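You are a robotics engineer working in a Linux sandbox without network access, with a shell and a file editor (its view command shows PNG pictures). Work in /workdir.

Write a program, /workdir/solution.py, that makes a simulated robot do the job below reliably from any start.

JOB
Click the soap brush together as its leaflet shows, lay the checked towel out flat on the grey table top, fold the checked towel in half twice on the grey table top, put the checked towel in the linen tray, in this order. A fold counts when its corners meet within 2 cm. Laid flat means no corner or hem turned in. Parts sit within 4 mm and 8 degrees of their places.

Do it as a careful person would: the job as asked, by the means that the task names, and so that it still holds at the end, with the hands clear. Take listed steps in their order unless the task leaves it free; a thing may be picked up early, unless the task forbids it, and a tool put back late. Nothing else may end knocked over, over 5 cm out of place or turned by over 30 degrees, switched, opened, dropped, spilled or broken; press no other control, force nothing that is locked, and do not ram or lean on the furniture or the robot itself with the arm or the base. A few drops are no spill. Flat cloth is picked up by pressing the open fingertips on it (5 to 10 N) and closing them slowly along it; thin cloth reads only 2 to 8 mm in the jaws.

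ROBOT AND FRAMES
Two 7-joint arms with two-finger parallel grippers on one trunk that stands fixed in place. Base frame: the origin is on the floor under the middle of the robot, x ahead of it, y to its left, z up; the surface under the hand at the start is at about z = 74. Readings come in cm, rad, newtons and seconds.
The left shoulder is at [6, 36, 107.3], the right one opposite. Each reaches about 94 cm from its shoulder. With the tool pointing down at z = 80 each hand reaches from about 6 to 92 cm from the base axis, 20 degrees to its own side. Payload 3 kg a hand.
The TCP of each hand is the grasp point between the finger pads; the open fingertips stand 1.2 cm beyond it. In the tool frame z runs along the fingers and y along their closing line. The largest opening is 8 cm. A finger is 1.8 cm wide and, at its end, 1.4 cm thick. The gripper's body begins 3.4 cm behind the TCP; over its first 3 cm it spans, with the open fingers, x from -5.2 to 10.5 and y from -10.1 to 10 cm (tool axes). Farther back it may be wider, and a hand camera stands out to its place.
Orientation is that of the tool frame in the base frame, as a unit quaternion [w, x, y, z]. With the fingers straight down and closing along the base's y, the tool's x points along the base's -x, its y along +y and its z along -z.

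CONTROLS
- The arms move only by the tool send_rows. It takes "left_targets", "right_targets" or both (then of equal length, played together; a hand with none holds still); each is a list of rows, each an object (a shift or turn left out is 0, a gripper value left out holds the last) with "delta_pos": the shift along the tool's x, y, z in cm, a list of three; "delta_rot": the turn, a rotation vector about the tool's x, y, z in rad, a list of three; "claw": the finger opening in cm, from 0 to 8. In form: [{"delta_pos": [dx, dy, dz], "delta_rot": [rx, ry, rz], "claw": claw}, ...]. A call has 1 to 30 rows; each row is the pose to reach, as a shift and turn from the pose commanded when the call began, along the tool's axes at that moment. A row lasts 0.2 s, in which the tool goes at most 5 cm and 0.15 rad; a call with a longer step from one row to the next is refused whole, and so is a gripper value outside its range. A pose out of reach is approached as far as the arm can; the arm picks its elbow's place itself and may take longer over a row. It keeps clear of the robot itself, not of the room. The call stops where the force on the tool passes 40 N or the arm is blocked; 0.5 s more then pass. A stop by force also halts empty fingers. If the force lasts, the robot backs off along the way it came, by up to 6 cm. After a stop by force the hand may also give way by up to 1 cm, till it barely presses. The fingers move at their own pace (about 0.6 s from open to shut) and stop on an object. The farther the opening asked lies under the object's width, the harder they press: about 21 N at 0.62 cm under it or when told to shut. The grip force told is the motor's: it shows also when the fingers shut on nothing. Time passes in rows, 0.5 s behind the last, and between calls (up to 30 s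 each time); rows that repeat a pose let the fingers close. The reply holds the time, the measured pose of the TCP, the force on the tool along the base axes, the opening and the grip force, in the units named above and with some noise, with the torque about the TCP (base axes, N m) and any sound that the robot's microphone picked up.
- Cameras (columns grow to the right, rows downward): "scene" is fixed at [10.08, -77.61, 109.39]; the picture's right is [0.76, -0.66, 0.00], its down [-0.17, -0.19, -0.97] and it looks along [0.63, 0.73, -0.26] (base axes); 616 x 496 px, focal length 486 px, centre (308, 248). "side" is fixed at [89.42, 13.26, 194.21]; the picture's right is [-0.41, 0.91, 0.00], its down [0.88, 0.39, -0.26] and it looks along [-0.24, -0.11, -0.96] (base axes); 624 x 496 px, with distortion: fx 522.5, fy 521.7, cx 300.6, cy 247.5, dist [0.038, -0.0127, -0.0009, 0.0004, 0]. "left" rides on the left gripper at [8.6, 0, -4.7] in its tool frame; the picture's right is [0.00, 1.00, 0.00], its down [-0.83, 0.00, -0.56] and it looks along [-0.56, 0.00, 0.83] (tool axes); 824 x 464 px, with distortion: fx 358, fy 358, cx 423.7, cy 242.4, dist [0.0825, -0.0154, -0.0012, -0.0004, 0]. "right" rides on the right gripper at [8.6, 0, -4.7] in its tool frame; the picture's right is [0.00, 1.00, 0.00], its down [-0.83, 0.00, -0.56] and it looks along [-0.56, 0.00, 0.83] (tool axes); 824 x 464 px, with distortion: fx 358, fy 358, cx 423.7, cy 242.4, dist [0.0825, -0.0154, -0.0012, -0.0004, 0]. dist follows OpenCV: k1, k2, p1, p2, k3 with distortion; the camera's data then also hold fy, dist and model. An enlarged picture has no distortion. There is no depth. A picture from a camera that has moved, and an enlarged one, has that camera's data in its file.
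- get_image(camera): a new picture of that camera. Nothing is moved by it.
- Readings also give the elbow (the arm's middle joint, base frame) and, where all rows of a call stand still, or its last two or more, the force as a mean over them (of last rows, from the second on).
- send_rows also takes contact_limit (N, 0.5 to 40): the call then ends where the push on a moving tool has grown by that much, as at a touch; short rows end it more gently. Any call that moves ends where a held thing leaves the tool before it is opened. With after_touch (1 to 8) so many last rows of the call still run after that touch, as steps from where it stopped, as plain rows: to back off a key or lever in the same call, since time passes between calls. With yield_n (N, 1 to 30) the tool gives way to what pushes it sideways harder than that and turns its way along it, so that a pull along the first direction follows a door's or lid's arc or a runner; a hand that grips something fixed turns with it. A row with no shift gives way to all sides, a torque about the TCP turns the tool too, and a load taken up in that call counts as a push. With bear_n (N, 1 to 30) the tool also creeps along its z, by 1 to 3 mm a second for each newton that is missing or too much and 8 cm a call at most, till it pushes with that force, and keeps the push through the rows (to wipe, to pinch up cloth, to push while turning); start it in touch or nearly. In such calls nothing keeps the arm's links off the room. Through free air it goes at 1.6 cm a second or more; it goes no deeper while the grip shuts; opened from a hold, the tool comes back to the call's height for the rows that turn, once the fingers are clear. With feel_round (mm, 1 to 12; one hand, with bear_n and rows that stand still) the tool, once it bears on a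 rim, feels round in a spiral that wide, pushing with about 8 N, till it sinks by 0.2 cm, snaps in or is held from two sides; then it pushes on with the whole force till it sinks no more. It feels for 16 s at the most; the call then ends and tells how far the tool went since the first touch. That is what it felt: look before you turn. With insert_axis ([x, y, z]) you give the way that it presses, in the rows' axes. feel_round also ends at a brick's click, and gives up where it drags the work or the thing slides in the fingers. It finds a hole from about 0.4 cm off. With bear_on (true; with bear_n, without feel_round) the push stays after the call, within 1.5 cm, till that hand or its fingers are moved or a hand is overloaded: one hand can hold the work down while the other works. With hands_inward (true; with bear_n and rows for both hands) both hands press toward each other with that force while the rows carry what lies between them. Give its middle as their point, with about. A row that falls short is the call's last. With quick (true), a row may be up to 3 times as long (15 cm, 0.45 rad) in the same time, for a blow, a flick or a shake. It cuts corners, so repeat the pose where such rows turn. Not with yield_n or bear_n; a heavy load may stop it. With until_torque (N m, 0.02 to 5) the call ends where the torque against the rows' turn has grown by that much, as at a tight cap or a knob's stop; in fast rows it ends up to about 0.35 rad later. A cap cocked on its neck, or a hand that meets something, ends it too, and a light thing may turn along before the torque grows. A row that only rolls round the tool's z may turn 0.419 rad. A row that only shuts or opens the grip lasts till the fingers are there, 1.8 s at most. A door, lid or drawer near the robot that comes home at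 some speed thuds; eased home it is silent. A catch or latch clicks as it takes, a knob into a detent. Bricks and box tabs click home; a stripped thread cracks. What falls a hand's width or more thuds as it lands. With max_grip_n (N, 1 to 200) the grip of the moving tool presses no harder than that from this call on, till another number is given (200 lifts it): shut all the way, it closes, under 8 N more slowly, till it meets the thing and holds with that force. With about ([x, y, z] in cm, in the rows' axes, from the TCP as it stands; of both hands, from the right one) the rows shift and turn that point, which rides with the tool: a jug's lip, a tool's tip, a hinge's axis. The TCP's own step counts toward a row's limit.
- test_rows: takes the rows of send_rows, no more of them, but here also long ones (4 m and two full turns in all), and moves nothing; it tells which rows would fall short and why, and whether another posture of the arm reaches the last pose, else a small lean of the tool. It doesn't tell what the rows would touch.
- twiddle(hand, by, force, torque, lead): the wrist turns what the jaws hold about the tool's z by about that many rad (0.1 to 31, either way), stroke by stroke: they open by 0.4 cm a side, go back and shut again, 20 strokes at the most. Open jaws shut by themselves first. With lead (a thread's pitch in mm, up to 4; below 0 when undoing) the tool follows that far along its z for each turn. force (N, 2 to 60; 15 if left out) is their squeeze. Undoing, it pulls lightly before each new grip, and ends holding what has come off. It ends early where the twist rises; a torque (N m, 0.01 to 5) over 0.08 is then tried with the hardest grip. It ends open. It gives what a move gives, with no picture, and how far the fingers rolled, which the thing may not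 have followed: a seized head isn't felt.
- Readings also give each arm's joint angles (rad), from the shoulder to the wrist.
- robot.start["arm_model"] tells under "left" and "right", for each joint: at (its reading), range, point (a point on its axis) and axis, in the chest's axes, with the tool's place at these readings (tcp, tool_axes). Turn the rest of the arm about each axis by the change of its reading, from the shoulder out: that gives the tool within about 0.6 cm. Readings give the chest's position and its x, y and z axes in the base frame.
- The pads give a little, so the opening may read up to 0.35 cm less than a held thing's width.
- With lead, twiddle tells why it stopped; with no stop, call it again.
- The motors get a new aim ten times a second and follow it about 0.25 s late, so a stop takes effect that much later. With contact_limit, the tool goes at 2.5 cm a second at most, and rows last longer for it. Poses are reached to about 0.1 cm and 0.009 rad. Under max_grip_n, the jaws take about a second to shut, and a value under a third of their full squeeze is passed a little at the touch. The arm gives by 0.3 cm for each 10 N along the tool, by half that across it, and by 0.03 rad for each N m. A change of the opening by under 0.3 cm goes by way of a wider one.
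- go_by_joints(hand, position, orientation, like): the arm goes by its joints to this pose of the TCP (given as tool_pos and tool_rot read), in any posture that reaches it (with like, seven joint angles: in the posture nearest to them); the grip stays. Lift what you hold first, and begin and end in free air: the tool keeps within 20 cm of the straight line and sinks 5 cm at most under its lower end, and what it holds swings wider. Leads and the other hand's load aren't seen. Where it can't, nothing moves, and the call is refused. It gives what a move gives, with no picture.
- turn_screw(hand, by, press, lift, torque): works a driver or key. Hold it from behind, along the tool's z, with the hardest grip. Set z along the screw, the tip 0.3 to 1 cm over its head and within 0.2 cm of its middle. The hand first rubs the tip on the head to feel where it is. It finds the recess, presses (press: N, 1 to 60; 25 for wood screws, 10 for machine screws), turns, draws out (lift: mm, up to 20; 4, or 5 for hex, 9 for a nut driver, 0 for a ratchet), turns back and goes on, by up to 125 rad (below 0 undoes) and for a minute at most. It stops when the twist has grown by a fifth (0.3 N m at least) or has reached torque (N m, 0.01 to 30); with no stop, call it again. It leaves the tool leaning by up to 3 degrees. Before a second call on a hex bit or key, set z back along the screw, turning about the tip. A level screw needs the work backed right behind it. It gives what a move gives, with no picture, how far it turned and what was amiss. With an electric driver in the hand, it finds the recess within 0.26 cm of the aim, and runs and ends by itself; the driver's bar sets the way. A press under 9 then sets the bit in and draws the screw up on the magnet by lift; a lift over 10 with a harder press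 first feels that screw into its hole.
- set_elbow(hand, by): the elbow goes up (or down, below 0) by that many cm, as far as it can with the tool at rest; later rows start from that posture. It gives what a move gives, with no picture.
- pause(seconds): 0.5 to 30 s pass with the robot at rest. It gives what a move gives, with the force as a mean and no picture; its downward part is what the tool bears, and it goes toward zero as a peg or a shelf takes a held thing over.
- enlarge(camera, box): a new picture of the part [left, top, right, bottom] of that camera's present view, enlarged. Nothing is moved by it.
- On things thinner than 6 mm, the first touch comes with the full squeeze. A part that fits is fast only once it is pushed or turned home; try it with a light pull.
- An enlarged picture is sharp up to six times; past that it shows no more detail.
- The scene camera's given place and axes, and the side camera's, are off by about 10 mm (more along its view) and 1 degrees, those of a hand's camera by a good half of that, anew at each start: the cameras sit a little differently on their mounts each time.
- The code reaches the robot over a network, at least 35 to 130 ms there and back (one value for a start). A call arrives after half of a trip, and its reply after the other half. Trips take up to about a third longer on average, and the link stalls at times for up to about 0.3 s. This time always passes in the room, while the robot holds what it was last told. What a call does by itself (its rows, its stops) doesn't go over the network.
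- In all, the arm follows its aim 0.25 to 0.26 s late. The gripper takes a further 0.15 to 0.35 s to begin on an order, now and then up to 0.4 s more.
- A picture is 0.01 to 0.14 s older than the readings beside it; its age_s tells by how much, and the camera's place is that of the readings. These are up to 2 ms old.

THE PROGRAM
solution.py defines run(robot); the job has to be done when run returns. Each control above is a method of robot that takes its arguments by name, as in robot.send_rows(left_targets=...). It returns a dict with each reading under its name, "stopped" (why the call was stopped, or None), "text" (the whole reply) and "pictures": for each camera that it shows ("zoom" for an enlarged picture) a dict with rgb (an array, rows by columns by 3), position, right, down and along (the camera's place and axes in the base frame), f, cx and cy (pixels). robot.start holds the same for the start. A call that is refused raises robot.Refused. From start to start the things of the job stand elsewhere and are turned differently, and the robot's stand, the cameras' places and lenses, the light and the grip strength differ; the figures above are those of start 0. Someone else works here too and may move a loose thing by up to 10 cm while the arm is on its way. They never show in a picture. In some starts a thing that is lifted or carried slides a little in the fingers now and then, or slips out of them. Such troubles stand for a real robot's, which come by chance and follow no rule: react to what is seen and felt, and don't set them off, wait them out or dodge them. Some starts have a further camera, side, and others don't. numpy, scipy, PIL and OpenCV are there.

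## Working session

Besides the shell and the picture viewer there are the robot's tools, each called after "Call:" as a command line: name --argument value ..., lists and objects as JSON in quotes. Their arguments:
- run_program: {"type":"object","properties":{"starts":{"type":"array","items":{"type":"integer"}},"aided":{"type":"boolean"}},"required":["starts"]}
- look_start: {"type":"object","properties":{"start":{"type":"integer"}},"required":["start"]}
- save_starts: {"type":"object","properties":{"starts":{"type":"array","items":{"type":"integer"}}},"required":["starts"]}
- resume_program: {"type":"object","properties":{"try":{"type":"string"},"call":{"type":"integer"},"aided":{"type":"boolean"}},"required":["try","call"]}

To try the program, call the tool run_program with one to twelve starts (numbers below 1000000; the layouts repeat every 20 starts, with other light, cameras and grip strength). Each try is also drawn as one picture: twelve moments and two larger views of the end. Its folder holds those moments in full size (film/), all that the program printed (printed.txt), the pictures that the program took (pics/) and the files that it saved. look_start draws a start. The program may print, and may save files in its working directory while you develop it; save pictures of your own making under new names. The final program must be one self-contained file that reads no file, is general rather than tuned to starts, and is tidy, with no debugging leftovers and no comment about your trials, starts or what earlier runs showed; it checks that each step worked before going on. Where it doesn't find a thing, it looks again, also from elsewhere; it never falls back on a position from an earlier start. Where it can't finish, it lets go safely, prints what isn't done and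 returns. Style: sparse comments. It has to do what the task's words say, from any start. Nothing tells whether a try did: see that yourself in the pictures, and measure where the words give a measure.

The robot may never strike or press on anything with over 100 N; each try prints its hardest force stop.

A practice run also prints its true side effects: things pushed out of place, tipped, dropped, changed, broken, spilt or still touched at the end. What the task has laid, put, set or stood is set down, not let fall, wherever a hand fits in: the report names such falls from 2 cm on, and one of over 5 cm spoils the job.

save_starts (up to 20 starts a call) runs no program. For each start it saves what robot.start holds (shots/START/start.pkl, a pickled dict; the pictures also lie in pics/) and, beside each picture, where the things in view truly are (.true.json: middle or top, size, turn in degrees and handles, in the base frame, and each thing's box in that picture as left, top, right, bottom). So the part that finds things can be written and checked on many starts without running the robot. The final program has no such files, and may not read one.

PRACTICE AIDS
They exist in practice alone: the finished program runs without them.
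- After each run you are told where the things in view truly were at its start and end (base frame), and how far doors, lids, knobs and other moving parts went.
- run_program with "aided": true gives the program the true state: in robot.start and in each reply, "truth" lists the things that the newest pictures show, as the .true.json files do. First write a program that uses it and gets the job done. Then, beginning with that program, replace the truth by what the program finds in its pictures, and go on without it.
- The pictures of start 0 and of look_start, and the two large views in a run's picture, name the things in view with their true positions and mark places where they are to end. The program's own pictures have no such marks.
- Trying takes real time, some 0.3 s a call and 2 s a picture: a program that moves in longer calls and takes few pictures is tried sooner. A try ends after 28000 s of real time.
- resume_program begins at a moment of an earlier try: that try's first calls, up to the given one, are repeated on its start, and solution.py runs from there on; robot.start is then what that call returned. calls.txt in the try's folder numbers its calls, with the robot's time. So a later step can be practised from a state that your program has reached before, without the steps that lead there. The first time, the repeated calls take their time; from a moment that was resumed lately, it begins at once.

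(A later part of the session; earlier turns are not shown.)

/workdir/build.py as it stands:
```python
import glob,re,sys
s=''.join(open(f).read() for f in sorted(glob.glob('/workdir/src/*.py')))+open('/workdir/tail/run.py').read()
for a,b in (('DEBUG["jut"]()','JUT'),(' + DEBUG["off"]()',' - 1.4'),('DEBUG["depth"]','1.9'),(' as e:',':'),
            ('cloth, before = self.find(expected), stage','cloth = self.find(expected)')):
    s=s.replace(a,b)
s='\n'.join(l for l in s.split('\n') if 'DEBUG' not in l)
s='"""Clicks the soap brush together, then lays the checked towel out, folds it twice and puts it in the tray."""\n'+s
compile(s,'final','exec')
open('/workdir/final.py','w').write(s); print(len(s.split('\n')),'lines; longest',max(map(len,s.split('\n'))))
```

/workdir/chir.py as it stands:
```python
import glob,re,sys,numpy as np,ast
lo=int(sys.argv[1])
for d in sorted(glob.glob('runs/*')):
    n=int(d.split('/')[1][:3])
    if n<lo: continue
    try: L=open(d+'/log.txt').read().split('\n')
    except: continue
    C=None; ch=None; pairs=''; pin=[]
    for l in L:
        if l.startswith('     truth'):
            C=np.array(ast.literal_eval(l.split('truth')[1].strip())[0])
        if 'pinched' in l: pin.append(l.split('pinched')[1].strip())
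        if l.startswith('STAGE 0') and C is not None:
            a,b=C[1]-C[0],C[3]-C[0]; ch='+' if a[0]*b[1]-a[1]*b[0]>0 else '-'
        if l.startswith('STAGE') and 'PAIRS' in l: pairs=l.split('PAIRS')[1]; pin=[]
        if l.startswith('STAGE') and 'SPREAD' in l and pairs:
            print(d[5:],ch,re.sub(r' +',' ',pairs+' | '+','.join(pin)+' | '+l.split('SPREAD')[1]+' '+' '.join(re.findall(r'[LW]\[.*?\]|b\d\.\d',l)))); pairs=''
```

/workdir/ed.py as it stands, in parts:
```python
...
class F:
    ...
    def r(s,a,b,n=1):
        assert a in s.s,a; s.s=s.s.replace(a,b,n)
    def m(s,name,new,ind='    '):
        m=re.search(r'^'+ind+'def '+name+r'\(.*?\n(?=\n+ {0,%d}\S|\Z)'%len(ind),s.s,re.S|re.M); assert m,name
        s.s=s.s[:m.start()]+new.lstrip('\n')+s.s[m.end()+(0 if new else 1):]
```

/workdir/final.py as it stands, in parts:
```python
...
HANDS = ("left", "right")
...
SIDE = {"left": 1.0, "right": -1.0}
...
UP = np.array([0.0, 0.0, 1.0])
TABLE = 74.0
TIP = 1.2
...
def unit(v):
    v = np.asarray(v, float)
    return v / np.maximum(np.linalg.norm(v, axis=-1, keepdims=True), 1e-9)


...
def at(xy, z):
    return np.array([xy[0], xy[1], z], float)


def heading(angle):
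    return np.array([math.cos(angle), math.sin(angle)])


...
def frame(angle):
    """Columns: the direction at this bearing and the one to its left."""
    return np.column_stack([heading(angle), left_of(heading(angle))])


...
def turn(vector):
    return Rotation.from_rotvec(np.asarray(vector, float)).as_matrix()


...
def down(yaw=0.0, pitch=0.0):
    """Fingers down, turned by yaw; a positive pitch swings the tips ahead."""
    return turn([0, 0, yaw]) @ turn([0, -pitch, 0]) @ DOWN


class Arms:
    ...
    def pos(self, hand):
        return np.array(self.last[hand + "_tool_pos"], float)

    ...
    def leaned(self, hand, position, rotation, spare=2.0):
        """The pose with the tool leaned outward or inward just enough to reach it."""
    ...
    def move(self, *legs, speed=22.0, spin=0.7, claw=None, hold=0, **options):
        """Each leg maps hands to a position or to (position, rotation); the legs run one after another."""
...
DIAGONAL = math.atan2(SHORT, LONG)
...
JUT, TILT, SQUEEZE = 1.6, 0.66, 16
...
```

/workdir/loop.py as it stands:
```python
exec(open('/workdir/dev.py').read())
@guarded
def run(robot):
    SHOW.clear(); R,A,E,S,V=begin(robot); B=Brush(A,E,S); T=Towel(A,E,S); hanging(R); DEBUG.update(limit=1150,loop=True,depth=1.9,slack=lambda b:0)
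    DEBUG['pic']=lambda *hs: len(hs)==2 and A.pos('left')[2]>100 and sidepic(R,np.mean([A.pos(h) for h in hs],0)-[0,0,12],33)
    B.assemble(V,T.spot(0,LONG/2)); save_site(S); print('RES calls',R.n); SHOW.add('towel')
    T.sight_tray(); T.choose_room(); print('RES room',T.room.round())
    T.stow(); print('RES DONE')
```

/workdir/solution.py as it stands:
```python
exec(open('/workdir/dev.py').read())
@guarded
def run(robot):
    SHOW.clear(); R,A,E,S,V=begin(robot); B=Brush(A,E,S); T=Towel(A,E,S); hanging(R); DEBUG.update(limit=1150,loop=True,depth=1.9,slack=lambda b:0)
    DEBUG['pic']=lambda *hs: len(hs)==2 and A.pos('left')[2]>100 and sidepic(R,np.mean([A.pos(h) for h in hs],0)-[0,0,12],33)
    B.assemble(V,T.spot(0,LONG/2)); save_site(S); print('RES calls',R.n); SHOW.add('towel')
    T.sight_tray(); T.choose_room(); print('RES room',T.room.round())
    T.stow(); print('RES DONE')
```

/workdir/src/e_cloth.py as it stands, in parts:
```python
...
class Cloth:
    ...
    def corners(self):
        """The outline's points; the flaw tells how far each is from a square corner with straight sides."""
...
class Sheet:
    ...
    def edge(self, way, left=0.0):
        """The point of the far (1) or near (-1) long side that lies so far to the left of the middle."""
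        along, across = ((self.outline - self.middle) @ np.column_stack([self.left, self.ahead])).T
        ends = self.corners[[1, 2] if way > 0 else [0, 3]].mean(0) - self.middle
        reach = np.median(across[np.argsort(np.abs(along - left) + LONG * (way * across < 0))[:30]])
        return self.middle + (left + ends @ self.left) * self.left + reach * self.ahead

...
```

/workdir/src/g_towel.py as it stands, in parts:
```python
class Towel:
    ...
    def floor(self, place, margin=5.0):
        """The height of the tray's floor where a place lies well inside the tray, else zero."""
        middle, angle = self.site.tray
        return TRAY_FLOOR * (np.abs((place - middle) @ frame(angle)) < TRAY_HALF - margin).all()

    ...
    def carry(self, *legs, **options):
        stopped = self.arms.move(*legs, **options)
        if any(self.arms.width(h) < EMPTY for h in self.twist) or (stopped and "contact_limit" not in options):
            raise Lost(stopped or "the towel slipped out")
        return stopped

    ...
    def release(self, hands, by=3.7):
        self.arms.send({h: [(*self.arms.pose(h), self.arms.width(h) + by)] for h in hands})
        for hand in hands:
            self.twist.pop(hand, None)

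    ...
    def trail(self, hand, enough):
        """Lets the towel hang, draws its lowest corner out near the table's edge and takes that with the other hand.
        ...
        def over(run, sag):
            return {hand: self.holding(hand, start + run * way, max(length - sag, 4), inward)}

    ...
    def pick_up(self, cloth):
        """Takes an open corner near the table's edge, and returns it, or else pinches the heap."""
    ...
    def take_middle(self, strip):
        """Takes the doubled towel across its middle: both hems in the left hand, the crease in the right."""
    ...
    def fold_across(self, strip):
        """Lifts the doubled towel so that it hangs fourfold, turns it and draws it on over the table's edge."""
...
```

View /workdir/v/a.jpg

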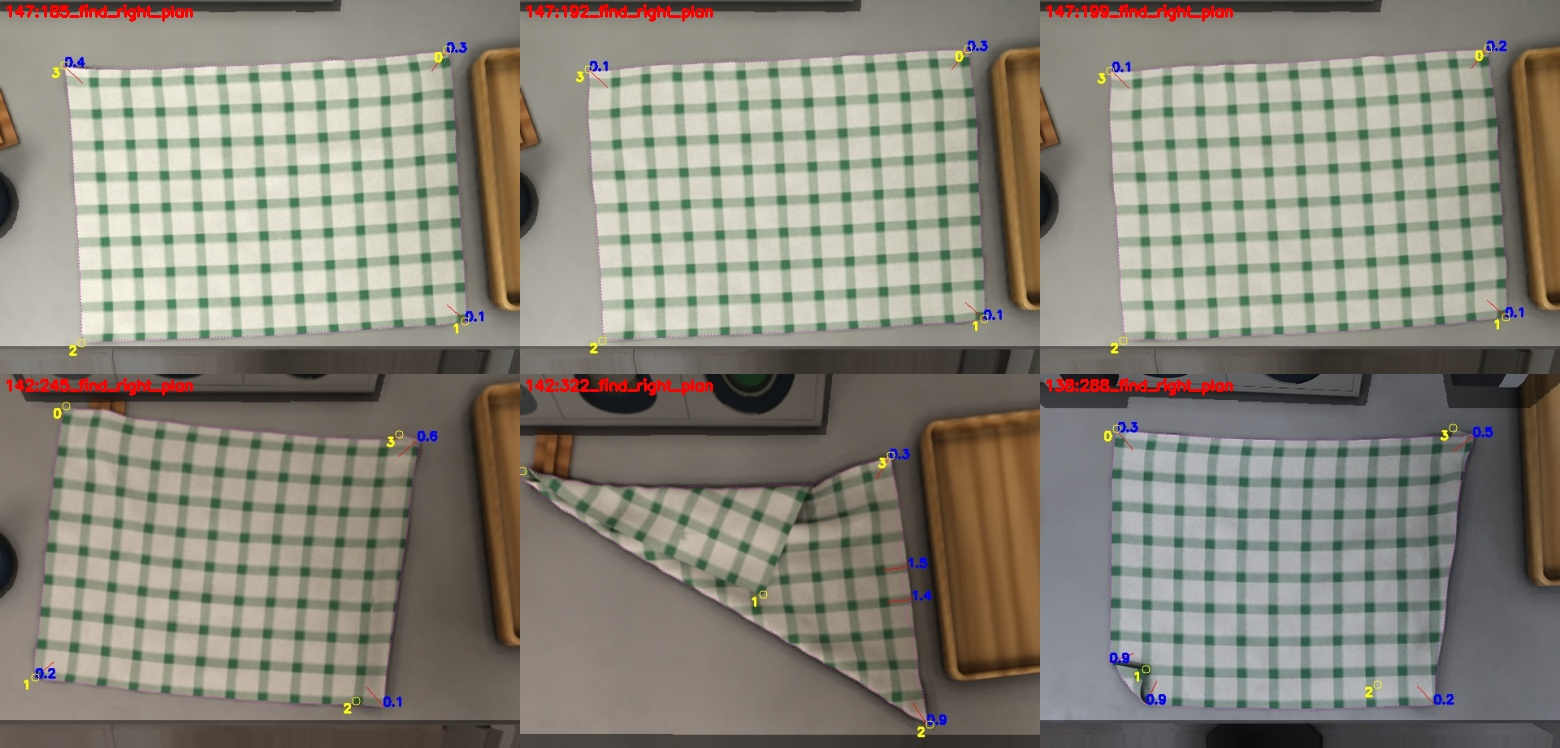

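```bash
cd /workdir && cp -r src src_ctx15 && cat > e1.py <<'E'
from ed import F
with F('g_towel') as f:
    f.m('fold_across','''    def fold_across(self, strip):
        """Lifts the doubled towel so that it hangs fourfold, turns it and draws it on over the table's edge."""
        def pair(middle, height, share):
            poses, swing = {}, -share * math.pi / 2
            # The left hand does not turn along; the twist that this gives its pinch evens out the four corners.
            for hand, tilt, yaw in (("left", TILT - 0.3 * share, -math.pi / 2 - swing), ("right", 0.3, math.pi)):
                point = at(middle - SIDE[hand] * span / 2 * heading(swing), TABLE + height)
                rotation = turn(swing * UP) @ turn([0, -SIDE[hand] * tilt, 0]) @ down(yaw)
                rotation = self.arms.leaned(hand, point + TIP * UP, rotation, 1.5)[1]
                poses[hand] = point - TIP * rotation[:, 2], rotation
            return poses

        taken = self.take_middle(strip)
        leftmost = max(np.interp(self.site.front, (32, 42, 47), (-3, 1, 10)), self.room[1] - 9)
        span, brink = self.span() - 0.8, np.array([self.site.brink, np.clip(taken[1], -3, leftmost)])
        self.carry(pair(taken + [1, 0], 7, 0), pair(taken, 26, 0), speed=13)
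        self.carry(*(pair(taken + k * (brink - [7, 0] - taken), 26, k) for k in (0.25, 0.5, 0.75, 1)), hold=3)
        DEBUG["hang"]()
        self.carry(*(pair(brink + [run, 0], height, 1) for run, height in ((-7, 7), (7, 6), (19, 4), (25.5, 1.5))), speed=13)
        self.release(HANDS)
        self.arms.move(*({h: self.arms.pos(h) + [0, out * SIDE[h], up] for h in HANDS} for out, up in ((3, 0.5), (8, 12))), speed=12)
''')
    f.r('def trail(self, hand, enough):','def trail(self, hand, enough, beyond):')
    f.r('self.carry(over(-1, -4), over(-1, 1), over(10, 4), over(24, 13), speed=18)','self.carry(over(-beyond, -4), over(-beyond, 1 + beyond / 3), over(10, 4), over(24, 13), speed=18)')
    f.r('''        corner = self.pick_up(cloth)
        for count, enough''','''        corner, misses = self.pick_up(cloth), 0
        for count, enough''')
    f.r('''corner = self.trail(hand, enough if count > 3 or clean else math.inf)''','''corner, misses = self.trail(hand, enough if count > 3 or clean else math.inf, (6, 9, 1)[misses]), 0''')
    f.r('''                if not self.twist:
                    break''','''                misses += 1
                if not self.twist or misses > 2:
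                    break''')
    f.r('''        if share > 0.8 and sheet.ragged < 2.6 and sheet.corners[:, 0].min() < self.site.front - 0.2 and not self.strokes:''',
        '''        juts = sheet.corners[:, 0].min() < self.site.front + (-0.2 if corners else 1.1)
        if juts and share > 0.8 and sheet.ragged < 2.6 and not self.strokes:''')
    f.r('''        first, last = unit(corner - pack.middle), heading(angle - DIAGONAL + 0.04)''',
        '''        first, last = unit(corner - pack.middle), heading(angle - DIAGONAL + 0.02 + 0.005 * (middle - pack.middle) @ heading(angle))''')
    f.r('middle + 12.4 * heading(angle - DIAGONAL) - 18 * last','middle + frame(angle) @ [9.1, -7.1] - 18 * last')
    f.r('''            stage = next((k for k''','''            slack += 0.25 * bool(self.floor(sheet.middle))
            stage = next((k for k''')
    f.r('''                if all(self.floor(corner, -0.3) for corner in sheet.corners):
                    return''','''                free = min(sheet.corners, key=lambda c: c @ heading(-DIAGONAL))
                if self.floor(free, 0.7) and all(self.floor(corner, -0.3) for corner in sheet.corners):
                    return''')
E
python3 e1.py && python3 build.py && grep -n "juts" src/g_towel.py; cat dry.py
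```

```text
1647 lines; longest 139
152:        """Slips the lower finger under cloth that juts over the table's edge, raises it and shuts the other on it."""
350:        """Slides a towel that juts over the table's edge back onto the table."""
406:        juts = sheet.corners[:, 0].min() < self.site.front + (-0.2 if corners else 1.1)
407:        if juts and share > 0.8 and sheet.ragged < 2.6 and not self.strokes:
for _g in('dev','exp2'): exec(open(f'/workdir/{_g}.py').read())
@guarded
def run(robot):
    global NUM,EMPTY
    R,A,E=prime(robot); NUM=[130,112,125,114,120,123,118,113,122,131,121,126][(NUM-6)//20]; S=load_site(); T=Towel(A,E,S); SHOW.clear(); SHOW.add('joints'); EMPTY=-1
    print('RES layout',NUM%20,round(S.front),T.room.round())
    def touch(st,press,clear=0):
        T.carry({h:A.leaned(h,s[0]+12*UP,s[1],0.8) for h,s in st.items()},{h:A.leaned(h,s[0]+(6 if s[0][0]>48 else 0.5)*UP,s[1],0.3) for h,s in st.items()})
    def slide(steps,press): T.carry({h:A.pos(h)+at(o[-1][0],0) for h,o in steps.items()})
    T.touch,T.slide=touch,slide; T.take_hold=lambda tw,th:T.twist.update(tw)
    def rect(mid,w):
        c=np.array([[-1,1],[1,1],[1,-1],[-1,-1],[-1,1]])*[w/2,LONG/2]+mid; r=lengths_along(c); return resampled(c,r,np.arange(0,r[-1],0.1))
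    class Fake: pass
    def find(e): T.stand_over(e); f=Fake(); f.outline=rect([S.brink-1.6+8.25,e[1]],16.5); return f
    T.find=find
    def turnover():
        T.take_flat({h:Corner(T.spot(-16.5,23.5*SIDE[h]),heading(-0.785*SIDE[h]),0) for h in HANDS}); T.twist=dict.fromkeys(HANDS,0.0)
        T.carry(T.rise(HANDS,8),T.both(-8,39,30),T.both(-13,39,38)); b=S.front-T.room[0]; T.carry(T.both(b-6,43,38),T.both(b-6,43,22),T.both(-10,43,12))
    for name,f in (('turn',turnover),('fold',lambda:T.fold_across(Sheet(rect(T.spot(-8,0),16.5))))):
        T.stand_over(T.room); T.twist={}
        try: f(); print('RES',name,'ok')
        except Lost as e: print('RES',name,'LOST',str(e)[:90])
```

```bash
cd /workdir && sed -i 's/limit=1150/limit=1300/' loop.py && cp loop.py solution.py
```

```text
(no output)
```

Call:
run_program --starts '[152,153,155,157,158,160,161,164,246,168,169,171]' --aided true

```text
start 152: the program ran to its end; ended at 558 s after 280 calls; force stops 0; side effects: check towel is still touched; picture: runs/173_start152/film.png
truly, at the start (base frame, cm): brush dish middle [61.7, 17.0, 75.0], turned -73.0 degrees; bristle head middle [41.1, 31.4, 76.1], turned 17.0 degrees; brush seal middle [61.0, 30.9, 74.9], turned -119.0 degrees; soap chamber middle [49.0, 22.4, 76.2], turned 15.0 degrees; push top middle [38.1, 16.8, 74.9], turned -37.0 degrees; checked towel middle [52.1, -12.5, 76.0], its own corners [[48.8, -0.5, 74.1], [56.5, -8.1, 74.1], [57.7, -10.4, 74.1], [43.0, -16.4, 76.5]], 22% lying open; grey table top top [62.8, -9.8, 74.0], turned -90.0 degrees; linen tray top [51.4, -40.0, 74.6], turned -82.0 degrees; ring rest middle [61.0, 30.9, 74.3], turned -119.0 degrees; linen tray middle [51.4, -40.0, 75.4], turned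 -82.0 degrees; soap brush leaflet middle [82.7, 6.7, 87.3], turned -90.0 degrees
truly, at the end (base frame, cm): brush dish middle [51.6, 32.7, 75.0], turned -79.0 degrees; bristle head middle [51.6, 32.7, 76.9], turned 5.0 degrees; brush seal middle [51.6, 32.7, 77.9], turned -174.0 degrees; soap chamber middle [51.6, 32.7, 80.4], turned 6.0 degrees; push top middle [51.6, 32.7, 82.9], turned -46.0 degrees; checked towel middle [39.8, 7.6, 110.4], its own corners [[40.5, 1.7, 86.5], [38.2, 3.8, 86.5], [33.7, 5.6, 121.6], [40.8, 4.9, 120.3]], 9% lying open; grey table top top [62.8, -9.8, 74.0], turned -90.0 degrees; linen tray top [51.4, -40.0, 74.6], turned -82.0 degrees; ring rest middle [61.3, 30.7, 74.3], turned -120.0 degrees; door lever middle [97.2, 56.2, 102.1], turned to -0.0 degrees (shut 0.0, open 40.0)
truly, parts that move: door lever turns from 0 (shut) to 40 (open) degrees: -0 at the start, -0 to -0 on the way, -0 at the end

start 153: the program ran to its end; ended at 539 s after 271 calls; force stops 0; side effects: none; picture: runs/173_start153/film.png
truly, at the start (base frame, cm): brush dish middle [72.5, 10.5, 75.0], turned 166.0 degrees; bristle head middle [57.8, 26.5, 76.1], turned 105.0 degrees; brush seal middle [70.1, 29.9, 74.9], turned -86.0 degrees; soap chamber middle [55.2, 14.9, 76.2], turned 111.0 degrees; push top middle [72.6, 22.2, 74.9], turned -84.0 degrees; checked towel middle [66.5, -9.0, 75.9], its own corners [[59.8, 0.8, 74.1], [69.3, -4.4, 74.2], [73.1, -6.2, 74.8], [59.3, -23.0, 74.1]], 24% lying open; grey table top top [72.8, -9.8, 74.0], turned -90.0 degrees; linen tray top [72.3, -42.4, 74.6], turned -93.0 degrees; ring rest middle [70.1, 29.9, 74.3], turned -86.0 degrees; linen tray middle [72.3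, -42.4, 75.4], turned -93.0 degrees
truly, at the end (base frame, cm): brush dish middle [60.6, 33.2, 75.0], turned 160.0 degrees; bristle head middle [60.7, 33.2, 76.9], turned 101.0 degrees; brush seal middle [60.6, 33.2, 77.9], turned -89.0 degrees; soap chamber middle [60.7, 33.2, 80.4], turned 108.0 degrees; push top middle [60.7, 33.2, 82.9], turned -9.0 degrees; checked towel middle [56.2, -3.1, 74.5], its own corners [[49.1, 7.7, 74.2], [47.0, 6.8, 74.1], [43.6, 2.8, 74.3], [44.4, 3.6, 74.1]], 27% lying open; grey table top top [72.8, -9.8, 74.0], turned -90.0 degrees; linen tray top [72.3, -42.4, 74.6], turned -93.0 degrees; ring rest middle [70.1, 30.0, 74.3], turned -86.0 degrees

start 155: the program ran to its end; ended at 557 s after 285 calls; force stops 0; side effects: check towel is still touched; picture: runs/173_start155/film.png
truly, at the start (base frame, cm): brush dish middle [60.9, 15.5, 75.0], turned -157.0 degrees; bristle head middle [49.3, 25.2, 76.1], turned 86.0 degrees; brush seal middle [59.8, 30.5, 74.9], turned -100.0 degrees; soap chamber middle [70.2, 27.8, 76.2], turned 66.0 degrees; push top middle [47.9, 35.1, 74.9], turned 42.0 degrees; checked towel middle [57.9, -9.4, 75.7], its own corners [[52.3, 1.6, 74.1], [60.8, -4.2, 74.1], [63.6, -3.5, 74.1], [50.3, -20.5, 74.4]], 24% lying open; grey table top top [72.7, -4.8, 74.0], turned -90.0 degrees; linen tray top [73.7, -39.0, 74.6], turned -87.0 degrees; ring rest middle [59.8, 30.5, 74.3], turned -100.0 degrees; linen tray middle [73.7, -39.0, 75.4], turned -87.0 degrees
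truly, at the end (base frame, cm): brush dish middle [60.9, 38.2, 75.0], turned -154.0 degrees; bristle head middle [60.9, 38.4, 76.9], turned 86.0 degrees; brush seal middle [60.8, 38.4, 77.9], turned -60.0 degrees; soap chamber middle [60.9, 38.4, 80.4], turned 66.0 degrees; push top middle [60.9, 38.4, 82.9], turned 43.0 degrees; checked towel middle [49.2, 8.8, 109.2], its own corners [[55.0, 14.6, 122.4], [47.0, 11.8, 122.2], [47.8, 5.6, 85.2], [46.5, 6.7, 85.2]], 10% lying open; grey table top top [72.7, -4.8, 74.0], turned -90.0 degrees; linen tray top [73.7, -39.0, 74.6], turned -87.0 degrees; ring rest middle [59.8, 30.4, 74.3], turned -100.0 degrees

start 157: the program ran to its end; ended at 559 s after 293 calls; force stops 0; side effects: none; picture: runs/173_start157/film.png
truly, at the start (base frame, cm): brush dish middle [73.2, 23.5, 75.0], turned -95.0 degrees; bristle head middle [54.5, 17.8, 76.1], turned 143.0 degrees; brush seal middle [85.6, 38.4, 74.9], turned -89.0 degrees; soap chamber middle [59.7, 34.0, 76.2], turned 148.0 degrees; push top middle [66.3, 13.4, 74.9], turned -175.0 degrees; checked towel middle [64.7, -4.4, 76.1], its own corners [[61.7, 7.0, 74.1], [68.6, -0.7, 74.2], [70.2, -0.5, 74.6], [58.1, -3.2, 74.7]], 20% lying open; grey table top top [77.8, -4.8, 74.0], turned -90.0 degrees; linen tray top [67.7, -40.3, 74.6], turned -91.0 degrees; linen tray middle [67.7, -40.3, 75.4], turned -91.0 degrees
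truly, at the end (base frame, cm): brush dish middle [65.6, 38.2, 75.0], turned -97.0 degrees; bristle head middle [65.7, 38.0, 76.9], turned 144.0 degrees; brush seal middle [65.7, 38.1, 77.9], turned -99.0 degrees; soap chamber middle [65.7, 38.0, 80.4], turned 148.0 degrees; push top middle [65.7, 38.0, 82.9], turned 152.0 degrees; checked towel middle [61.7, -1.6, 74.5], its own corners [[53.3, 8.7, 74.1], [52.8, 8.5, 74.1], [50.1, 5.9, 74.3], [50.7, 6.3, 74.1]], 26% lying open; grey table top top [77.8, -4.8, 74.0], turned -90.0 degrees; linen tray top [67.7, -40.3, 74.6], turned -91.0 degrees
truly, parts that move: door lever turns from 0 (shut) to 40 (open) degrees: -0 at the start, -0 to -0 on the way, -0 at the end

start 158: the program ran to its end; ended at 543 s after 278 calls; force stops 0; side effects: none; picture: runs/173_start158/film.png
truly, at the start (base frame, cm): brush dish middle [52.1, 2.8, 75.0], turned -83.0 degrees; bristle head middle [59.0, 19.9, 76.1], turned 75.0 degrees; brush seal middle [71.7, 26.4, 74.9], turned -64.0 degrees; soap chamber middle [63.2, 30.1, 76.2], turned -175.0 degrees; push top middle [66.4, 6.6, 74.9], turned -170.0 degrees; checked towel middle [63.3, -15.4, 75.9], its own corners [[59.7, -3.3, 74.1], [68.0, -9.9, 74.1], [67.4, -11.2, 74.4], [53.1, -27.9, 74.1]], 22% lying open; grey table top top [72.8, -14.8, 74.0], turned -90.0 degrees; linen tray top [73.7, -50.2, 74.6], turned -87.0 degrees; ring rest middle [71.7, 26.4, 74.3], turned -64.0 degrees; soap brush leaflet middle [91.8, 1.6, 87.3], turned -93.0 degrees; linen tray middle [73.7, -50.2, 75.4], turned -87.0 degrees
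truly, at the end (base frame, cm): brush dish middle [60.4, 28.2, 75.0], turned -82.0 degrees; bristle head middle [60.5, 28.2, 76.9], turned 76.0 degrees; brush seal middle [60.5, 28.2, 77.9], turned -71.0 degrees; soap chamber middle [60.5, 28.2, 80.4], turned -170.0 degrees; push top middle [60.5, 28.2, 82.9], turned -158.0 degrees; checked towel middle [63.4, -8.3, 74.2], its own corners [[78.5, -32.1, 74.1], [44.9, -30.2, 74.1], [50.6, 17.1, 74.1], [80.7, 13.2, 74.5]], 94% lying open; grey table top top [72.8, -14.8, 74.0], turned -90.0 degrees; linen tray top [73.7, -50.2, 74.6], turned -87.0 degrees; ring rest middle [71.7, 26.6, 74.3], turned -64.0 degrees
truly, parts that move: door lever turns from 0 (shut) to 40 (open) degrees: -0 at the start, -0 to -0 on the way, -0 at the end

start 160: the program ran to its end; ended at 561 s after 282 calls; force stops 0; side effects: none; picture: runs/173_start160/film.png
truly, at the start (base frame, cm): brush dish middle [67.5, 29.7, 75.0], turned 58.0 degrees; bristle head middle [55.7, 48.5, 76.1], turned 150.0 degrees; brush seal middle [65.6, 45.7, 74.9], turned -81.0 degrees; soap chamber middle [46.5, 46.3, 76.2], turned 35.0 degrees; push top middle [47.4, 16.8, 74.9], turned 119.0 degrees; checked towel middle [63.9, 4.0, 75.8], its own corners [[53.0, 9.6, 74.1], [64.0, 10.4, 74.2], [66.4, 9.8, 74.1], [68.1, -10.2, 74.1]], 23% lying open; grey table top top [72.7, 5.2, 74.0], turned -90.0 degrees; linen tray top [72.1, -29.3, 74.6], turned -92.0 degrees; ring rest middle [65.6, 45.7, 74.3], turned -81.0 degrees; soap brush leaflet middle [89.8, 25.8, 87.3], turned -86.0 degrees; linen tray middle [72.1, -29.3, 75.4], turned -92.0 degrees
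truly, at the end (base frame, cm): brush dish middle [55.9, 48.2, 75.0], turned 61.0 degrees; bristle head middle [56.0, 48.2, 76.9], turned 150.0 degrees; brush seal middle [56.0, 48.1, 77.9], turned -87.0 degrees; soap chamber middle [56.0, 48.2, 80.4], turned 34.0 degrees; push top middle [56.0, 48.2, 82.9], turned 118.0 degrees; checked towel middle [56.6, 1.8, 74.5], its own corners [[47.4, 11.6, 74.5], [47.3, 11.5, 74.1], [44.6, 9.0, 74.4], [45.4, 9.4, 74.1]], 26% lying open; grey table top top [72.7, 5.2, 74.0], turned -90.0 degrees; linen tray top [72.2, -29.3, 74.6], turned -92.0 degrees; ring rest middle [65.6, 45.7, 74.3], turned -81.0 degrees

start 161: the program ran to its end; ended at 586 s after 318 calls; force stops 0; side effects: check towel is still touched; picture: runs/173_start161/film.png
truly, at the start (base frame, cm): brush dish middle [69.2, 8.1, 75.0], turned 172.0 degrees; bristle head middle [53.7, 17.1, 76.1], turned 58.0 degrees; brush seal middle [66.5, 25.2, 74.9], turned -61.0 degrees; soap chamber middle [55.8, 32.3, 76.2], turned 100.0 degrees; push top middle [77.5, 17.3, 74.9], turned -159.0 degrees; checked towel middle [64.2, -15.6, 75.9], its own corners [[57.5, -6.3, 74.1], [67.0, -11.5, 74.1], [70.7, -12.6, 74.1], [56.0, -28.0, 74.1]], 22% lying open; grey table top top [77.8, -9.8, 74.0], turned -90.0 degrees; linen tray top [71.9, -42.3, 74.6], turned -99.0 degrees; ring rest middle [66.5, 25.2, 74.3], turned -61.0 degrees; linen tray middle [71.9, -42.3, 75.4], turned -99.0 degrees; soap brush leaflet middle [93.1, 1.0, 87.3], turned -93.0 degrees
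truly, at the end (base frame, cm): brush dish middle [64.9, 33.3, 75.0], turned 177.0 degrees; bristle head middle [65.1, 33.4, 76.9], turned 61.0 degrees; brush seal middle [65.0, 33.4, 77.9], turned -71.0 degrees; soap chamber middle [65.1, 33.4, 80.4], turned 101.0 degrees; push top middle [65.1, 33.4, 82.9], turned -173.0 degrees; checked towel middle [53.3, 7.4, 103.1], its own corners [[54.1, 6.9, 76.6], [57.5, 7.7, 88.4], [55.2, 6.6, 133.6], [58.3, 0.4, 102.1]], 8% lying open; grey table top top [77.8, -9.8, 74.0], turned -90.0 degrees; linen tray top [71.9, -42.3, 74.6], turned -99.0 degrees; ring rest middle [66.6, 25.2, 74.3], turned -62.0 degrees

start 164: the program ran to its end; ended at 500 s after 280 calls; force stops 0; side effects: none; picture: runs/173_start164/film.png
truly, at the start (base frame, cm): brush dish middle [63.4, 21.5, 75.0], turned 88.0 degrees; bristle head middle [53.5, 21.8, 76.1], turned -37.0 degrees; brush seal middle [78.5, 33.5, 74.9], turned -71.0 degrees; soap chamber middle [78.4, 17.1, 76.2], turned 43.0 degrees; push top middle [53.9, 32.2, 74.9], turned -134.0 degrees; checked towel middle [63.7, -10.8, 75.8], its own corners [[57.9, 0.3, 74.1], [67.0, -5.0, 74.1], [70.3, -6.8, 74.5], [52.8, -26.2, 74.3]], 25% lying open; grey table top top [77.8, -4.8, 74.0], turned -90.0 degrees; linen tray top [78.8, -36.9, 74.6], turned -101.0 degrees; ring rest middle [78.5, 33.5, 74.3], turned -71.0 degrees; linen tray middle [78.8, -36.9, 75.4], turned -101.0 degrees
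truly, at the end (base frame, cm): brush dish middle [65.9, 38.2, 75.0], turned 92.0 degrees; bristle head middle [65.8, 38.0, 76.9], turned -36.0 degrees; brush seal middle [65.8, 37.9, 77.9], turned -67.0 degrees; soap chamber middle [65.8, 38.0, 80.4], turned 32.0 degrees; push top middle [65.8, 38.0, 82.9], turned -134.0 degrees; checked towel middle [66.8, 2.9, 76.0], its own corners [[64.2, -2.2, 74.1], [65.1, 1.5, 74.1], [62.0, -4.3, 74.1], [65.4, -4.7, 74.1]], 15% lying open; grey table top top [77.8, -4.8, 74.0], turned -90.0 degrees; linen tray top [78.8, -36.9, 74.6], turned -101.0 degrees; ring rest middle [78.5, 33.2, 74.3], turned -69.0 degrees

start 246: the program ran to its end; ended at 551 s after 292 calls; force stops 0; side effects: check towel is still touched; picture: runs/173_start246/film.png
truly, at the start (base frame, cm): brush dish middle [84.9, 29.7, 75.0], turned -11.0 degrees; bristle head middle [71.8, 30.5, 76.1], turned 73.0 degrees; brush seal middle [79.2, 40.6, 74.9], turned -115.0 degrees; soap chamber middle [58.2, 37.7, 76.2], turned -156.0 degrees; push top middle [58.7, 20.5, 74.9], turned 173.0 degrees; checked towel middle [70.1, -0.8, 75.8], its own corners [[67.8, 10.9, 74.1], [75.4, 3.3, 74.2], [78.1, 2.9, 74.1], [57.5, -7.1, 74.1]], 23% lying open; grey table top top [82.7, 0.2, 74.0], turned -90.0 degrees; linen tray top [83.0, -31.9, 74.6], turned -93.0 degrees
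truly, at the end (base frame, cm): brush dish middle [70.3, 43.4, 75.0], turned -16.0 degrees; bristle head middle [70.3, 43.2, 76.9], turned 72.0 degrees; brush seal middle [70.2, 43.2, 77.9], turned -94.0 degrees; soap chamber middle [70.3, 43.2, 80.4], turned -155.0 degrees; push top middle [70.3, 43.2, 82.9], turned 174.0 degrees; checked towel middle [59.4, 13.0, 110.1], its own corners [[63.1, 10.4, 132.9], [65.2, 10.1, 132.2], [55.2, 9.5, 85.9], [54.5, 10.3, 87.2]], 7% lying open; grey table top top [82.7, 0.2, 74.0], turned -90.0 degrees; linen tray top [83.0, -31.9, 74.6], turned -93.0 degrees; ring rest middle [79.2, 40.6, 74.3], turned -116.0 degrees

start 168: the program ran to its end; ended at 576 s after 291 calls; force stops 0; side effects: check towel is still touched; picture: runs/173_start168/film.png
truly, at the start (base frame, cm): brush dish middle [65.0, 16.3, 75.0], turned -173.0 degrees; bristle head middle [55.5, 31.2, 76.1], turned 173.0 degrees; brush seal middle [83.1, 37.0, 74.9], turned -96.0 degrees; soap chamber middle [71.4, 28.0, 76.2], turned -146.0 degrees; push top middle [53.7, 21.5, 74.9], turned -106.0 degrees; checked towel middle [58.3, -7.6, 75.9], its own corners [[54.9, 4.6, 74.1], [62.6, -3.0, 74.1], [63.2, -3.8, 76.8], [49.7, -16.5, 74.1]], 24% lying open; grey table top top [72.8, -4.8, 74.0], turned -90.0 degrees; linen tray top [64.3, -34.9, 74.6], turned -82.0 degrees; linen tray middle [64.3, -34.9, 75.4], turned -82.0 degrees; ring rest middle [83.1, 37.0, 74.3], turned -96.0 degrees
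truly, at the end (base frame, cm): brush dish middle [60.6, 38.3, 75.0], turned -172.0 degrees; bristle head middle [60.6, 38.1, 76.9], turned 171.0 degrees; brush seal middle [60.6, 38.1, 77.9], turned -16.0 degrees; soap chamber middle [60.6, 38.1, 80.4], turned -169.0 degrees; push top middle [60.6, 38.1, 82.9], turned -107.0 degrees; checked towel middle [49.3, -6.8, 103.9], its own corners [[55.9, -9.5, 88.7], [43.9, -0.3, 78.2], [47.9, -13.0, 103.0], [49.9, -6.7, 134.6]], 13% lying open; grey table top top [72.8, -4.8, 74.0], turned -90.0 degrees; linen tray top [64.3, -34.9, 74.6], turned -82.0 degrees; linen tray middle [64.3, -34.9, 75.4], turned -82.0 degrees
truly, parts that move: door lever turns from 0 (shut) to 40 (open) degrees: -0 at the start, -0 to -0 on the way, -0 at the end

start 169: the program ran to its end; ended at 562 s after 299 calls; force stops 0; side effects: none; picture: runs/173_start169/film.png
truly, at the start (base frame, cm): brush dish middle [69.4, 16.3, 75.0], turned -177.0 degrees; bristle head middle [49.9, 16.4, 76.1], turned -153.0 degrees; brush seal middle [69.3, 36.1, 74.9], turned -78.0 degrees; soap chamber middle [52.7, 44.7, 76.2], turned 112.0 degrees; push top middle [70.3, 43.9, 74.9], turned 4.0 degrees; checked towel middle [61.4, -4.0, 75.8], its own corners [[50.8, 1.8, 74.1], [61.3, 1.5, 74.1], [64.9, 2.1, 74.1], [58.9, -11.8, 76.1]], 23% lying open; grey table top top [72.7, 0.2, 74.0], turned -90.0 degrees; linen tray top [71.8, -31.1, 74.6], turned -83.0 degrees; ring rest middle [69.3, 36.1, 74.3], turned -78.0 degrees; linen tray middle [71.8, -31.1, 75.4], turned -83.0 degrees; soap brush leaflet middle [88.7, 21.3, 87.3], turned -94.0 degrees
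truly, at the end (base frame, cm): brush dish middle [59.8, 43.5, 75.0], turned -174.0 degrees; bristle head middle [59.6, 43.6, 76.9], turned -152.0 degrees; brush seal middle [59.6, 43.6, 77.9], turned -78.0 degrees; soap chamber middle [59.6, 43.6, 80.4], turned 113.0 degrees; push top middle [59.6, 43.6, 82.9], turned 4.0 degrees; checked towel middle [56.4, 1.5, 74.4], its own corners [[47.0, 11.7, 74.2], [47.4, 11.7, 74.1], [44.5, 8.3, 74.3], [44.9, 8.6, 74.2]], 26% lying open; grey table top top [72.7, 0.2, 74.0], turned -90.0 degrees; linen tray top [71.8, -31.1, 74.6], turned -83.0 degrees; ring rest middle [69.3, 36.2, 74.3], turned -78.0 degrees

start 171: the program ran to its end; ended at 557 s after 299 calls; force stops 0; side effects: check towel is still touched; picture: runs/173_start171/film.png
truly, at the start (base frame, cm): brush dish middle [62.4, 49.7, 75.0], turned 35.0 degrees; bristle head middle [50.2, 36.5, 76.1], turned -31.0 degrees; brush seal middle [81.9, 43.8, 74.9], turned -75.0 degrees; soap chamber middle [62.7, 23.9, 76.2], turned -55.0 degrees; push top middle [58.0, 32.3, 74.9], turned 65.0 degrees; checked towel middle [64.7, 3.2, 75.9], its own corners [[60.0, 14.9, 74.1], [68.7, 8.9, 74.1], [71.5, 7.3, 74.1], [55.9, -5.2, 74.1]], 22% lying open; grey table top top [77.7, 5.2, 74.0], turned -90.0 degrees; linen tray top [72.5, -24.1, 74.6], turned -93.0 degrees; ring rest middle [81.9, 43.8, 74.3], turned -75.0 degrees; linen tray middle [72.5, -24.1, 75.4], turned -93.0 degrees
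truly, at the end (base frame, cm): brush dish middle [65.8, 48.4, 75.0], turned 37.0 degrees; bristle head middle [65.8, 48.3, 76.9], turned -30.0 degrees; brush seal middle [65.8, 48.3, 77.9], turned -74.0 degrees; soap chamber middle [65.8, 48.3, 80.4], turned -55.0 degrees; push top middle [65.8, 48.3, 82.9], turned 65.0 degrees; checked towel middle [55.4, 4.5, 113.4], its own corners [[49.1, 11.2, 109.5], [61.4, -0.3, 91.7], [56.9, -0.4, 97.9], [54.6, 8.1, 120.1]], 12% lying open; grey table top top [77.7, 5.2, 74.0], turned -90.0 degrees; linen tray top [72.5, -24.1, 74.6], turned -93.0 degrees; linen tray middle [72.5, -24.1, 75.4], turned -93.0 degrees
```

```bash
cd /workdir; python3 chir.py 173; python3 seq.py 173; for s in 152 153 155 157 158 160 161 164 246 168 169 171; do echo $s $(grep -hE "HANG|jut " runs/173_start$s/log.txt); done; for s in 123 124 125 127 128; do echo $s $(grep -hE "OFF|jut " runs/164_start$s/log.txt); done; diff <(sed -n '/def take_middle/,/def fold_across/p;/def take_jutting/,/def take_flat/p;/def jut/,/def put_in/p' src_ctx13/g_towel.py) <(sed -n '/def take_middle/,/def fold_across/p;/def take_jutting/,/def take_flat/p;/def jut/,/def put_in/p' src/g_towel.py);  sed -n '/def fold_across/,/def jut/p' src_ctx14/g_towel.py
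```

```text
173_start152 +  L23 [0.1 0. ] [0.2 0.3] | l 0.26,r 0.41 | 6.5 x[ 2.2 3.6 -2.9 -2.9] y[ 1.1 -0.3 -0.3 -0.5] L[18.4 18.7] W[13.5 12.4] b1.9
173_start153 +  L23 [ 0.3 -0.1] [ 0.1 -0.2] | l 0.25,r 0.4 | 7.4 x[ 3.1 1. -2.4 -1.6] y[ 2.5 1.6 -2.4 -1.6] L[23.4 23.7] W[19.5 19.8] b3.2
173_start155 +  L23 [ 0.3 -0.1] [ 0. -0.1] | l 0.26,r 0.45 | 5.5 x[ 2.6 0.3 -1.4 -1.5] y[ 2. 1.1 -1.4 -1.6] L[23.4 23.8] W[16.9 19.3] b1.8
173_start157 +  L23 [ 0.5 -0.2] [0.3 0.1] | l 0.28,r 0.46 | 4.3 x[ 1.6 1.1 -1.6 -1. ] y[ 1.3 1.1 -1.5 -1.1] L[24.1 23.7] W[18.6 16.5] b1.9
173_start160 +  L23 [0. 0.3] [0.2 0.6] | l 0.28,r 0.4 | 3.8 x[ 1.2 1.1 -1.6 -0.8] y[ 1.2 1.1 -1.4 -1. ] L[23.9 23.6] W[18.6 16.5] b2.1
173_start164 +  L01 [-0.2 -0.2] [-0.3 0. ] | l 0.26,r 0.5 | 4.8 x[-1.6 -1.3 2.3 0.6] y[-1.3 -1.4 1.5 1.3] L[24. 23.7] W[19.2 16.6] b1.8
173_start169 +  L23 [0.4 0.2] [0.1 0.2] | l 0.28,r 0.44 | 4.5 x[ 1. 1.4 -1.5 -1.1] y[ 1.6 1.6 -1.8 -1.5] L[23.9 23.3] W[19.2 16.6] b1.9
173_start171 +  L23 [ 0.5 -0.3] [0.5 0.3] | l 0.27,r 0.46 | 4.8 x[ 1.8 0.8 -1.7 -0.8] y[ 1.5 1.1 -1.7 -1. ] L[24.2 24.1] W[18.9 16.6] b1.8
173_start246 +  L23 [ 0.2 -0.2] [ 0.3 -0.1] | l 0.26,r 0.49 | 5.0 x[ 2.5 0.5 -1.4 -1.4] y[ 1.6 1.3 -1.6 -1.4] L[24. 22.4] W[19.3 19.5] b3.0
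== 173_start152 1453 | @110 a.22 b4.4 ; U@183 S0 a1.01 b0.5 d-0.3 ; TO@208 S0 a1.02 b0.4 d-0.3 ; @219 S1 ; !the hand fell short of@250 sp6.5
== 173_start153 1341 | @111 o.24 ; U@223 a.97 b0.6 d1.3 ; sm@230 S0 a.99 b0.7 d0.5 ; @241 S1 ; @268 sp7.4
== 173_start155 1434 | @111 o.24 ; U@209 S0 a1.01 b0.5 d-0.1 ; @220 S1 ; @248 sp5.5
== 173_start157 1342 | @110 o.2 ; U@184 S0 a.99 b0.5 d0.5 ; TO+!the hand fell short of@195 a.92 b0.5 d0.1 ; @202 S0 a1.00 b0.6 d0.1 ; TO+!the hand fell short of@218 a.92 b0.4 d0.1 ; @225 S0 a1.00 b0.4 d-0.0 ; TO@251 S0 a1.01 b0.4 d-0.2 ; @262 S1 ; @289 sp4.3
== 173_start158 1406 | @110 o.22 ; U+!the hand fell short of@198 o.41 ; U@275 a.96 b0.6 d1.1
== 173_start160 1394 | @115 o.23 ; U+!the towel slipped out@131 o.19 ; U@227 a1.01 b1.7 d3.7 ; @234 a1.01 b1.7 d3.8 ; sk@240 S0 a1.02 b0.4 d1.9 ; @251 S1 ; @279 sp3.8
== 173_start161 1425 | @152 o.22 ; U+m+U+m+U+m+!no two corners could b@247 o.29
== 173_start164 1300 | @111 o.25 ; U@166 S0 a1.01 b0.4 d-0.3 ; @177 S1 ; @204 sp4.8 ; U+m+U+m+U+m+!no two corners could b@277 sp6.6
== 173_start168 1458 | @115 o.24 ; U@198 o.4
== 173_start169 1458 | @110 o.23 ; U+m+U@255 S0 a1.00 b0.4 d0.1 ; @266 S1 ; @295 sp4.5
== 173_start171 1446 | @111 a.22 b4.4 ; U@187 S0 a1.01 b0.4 d-0.0 ; @194 S0 a1.01 b0.4 d-0.1 ; TO@222 S0 a1.02 b0.4 d-0.6 ; @233 S1 ; @262 sp4.8
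== 173_start246 1396 | @116 a.23 b3.8 ; U+m+U+m+U@217 S0 a1.01 b0.4 d-0.4 ; @228 S1 ; @256 sp5.0
152 > jut 1.34 -0.35 > HANG y [ 1.5 0.7 -0.8 -1.3] z [ 3.5 2.6 -3. -3.1]
153 > jut 1.37 -0.32 > HANG y [ 2.4 1.8 -1.7 -2.6] z [ 4.5 2. -3.1 -3.5]
155 > jut 1.48 0.12 > HANG y [ 2.5 1.4 -1.1 -2.7] z [ 4.3 1.5 -2.8 -3.2]
157 > jut 1.43 0.26 > HANG y [ 1.9 0.8 -1.2 -1.7] z [ 3.8 2.3 -3.2 -3. ]
158
160 > jut 1.36 0.24 > HANG y [ 2.9 0. -1.2 -1.7] z [ 3.7 2.5 -3.3 -2.8]
161
164 > jut 1.26 -0.79 > HANG y [-1.1 -1.8 1.8 1.2] z [-2.7 -2.9 3.9 1.6]
246 > jut 1.46 0.04 > HANG y [ 2.3 1.3 -1.7 -2.1] z [ 4.5 1.7 -3.1 -3.2]
168
169 > jut 1.4 0.24 > HANG y [ 2. 1.8 -1.4 -2.5] z [ 3.6 2.6 -3.1 -3. ]
171 > jut 1.34 0.01 > HANG y [ 1.7 1.1 -1.2 -1.6] z [ 4. 2.1 -3.2 -2.9]
123 > jut 1.31 -0.05 > OFF -1.4
124 > jut 1.3 -0.56 > OFF -1.4
125 > jut 1.36 0.14 > OFF -1.4
127 > jut 1.29 -0.59 > OFF -1.4
128 > jut 1.39 -0.45 > OFF -1.4 > jut 1.26 -0.34 > OFF -1.4
12d11
<         self.arms.grip([hand], 0)
    def fold_across(self, strip):
        """Lifts the doubled towel so that it hangs fourfold, turns it and draws it on over the table's edge."""
        def pair(middle, height, share, slant=TILT):
            poses, swing = {}, -share * math.pi / 2
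            for hand, tilt, yaw in (("left", slant, -math.pi / 2), ("right", 0.3, math.pi)):
                point = at(middle - SIDE[hand] * span / 2 * heading(swing), TABLE + height)
                rotation = turn(swing * UP) @ turn([0, -SIDE[hand] * tilt, 0]) @ down(yaw)
                rotation = self.arms.leaned(hand, point + TIP * UP, rotation, 1.5)[1]
                poses[hand] = point - TIP * rotation[:, 2], rotation
            return poses

        taken = self.take_middle(strip)
        span, brink = self.span() - 0.8, np.array([self.site.brink, max(taken[1], -3)])
        self.carry(pair(taken + [1, 0], 7, 0), pair(taken, 26, 0), speed=13)
        self.carry(*(pair(taken + k * (brink - [7, 0] - taken), 26, k) for k in (0.25, 0.5, 0.75, 1)), hold=3)
        # The left fingers lie nearly along the fold while it is drawn, so that no layer forms a pleat.
        path = (-7, 9, TILT), (7, 8.5, 1.1), (22, 8.5, 1.1), (24.5, 1.5, 0.4)
        self.carry(*(pair(brink + [run, 0], height, 1, slant) for run, height, slant in path[:3]), speed=13)
        DEBUG["pic"](*HANDS)
        self.carry(*(pair(brink + [run, 0], height, 1, slant) for run, height, slant in path[3:]), speed=13)
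        DEBUG["pic"](*HANDS)
        self.release(HANDS)
        self.arms.move(*({h: self.arms.pos(h) + [0, out * SIDE[h], up] for h in HANDS} for out, up in ((3, 0.5), (8, 12))), speed=12)

    def jut(self, strip, width):
```

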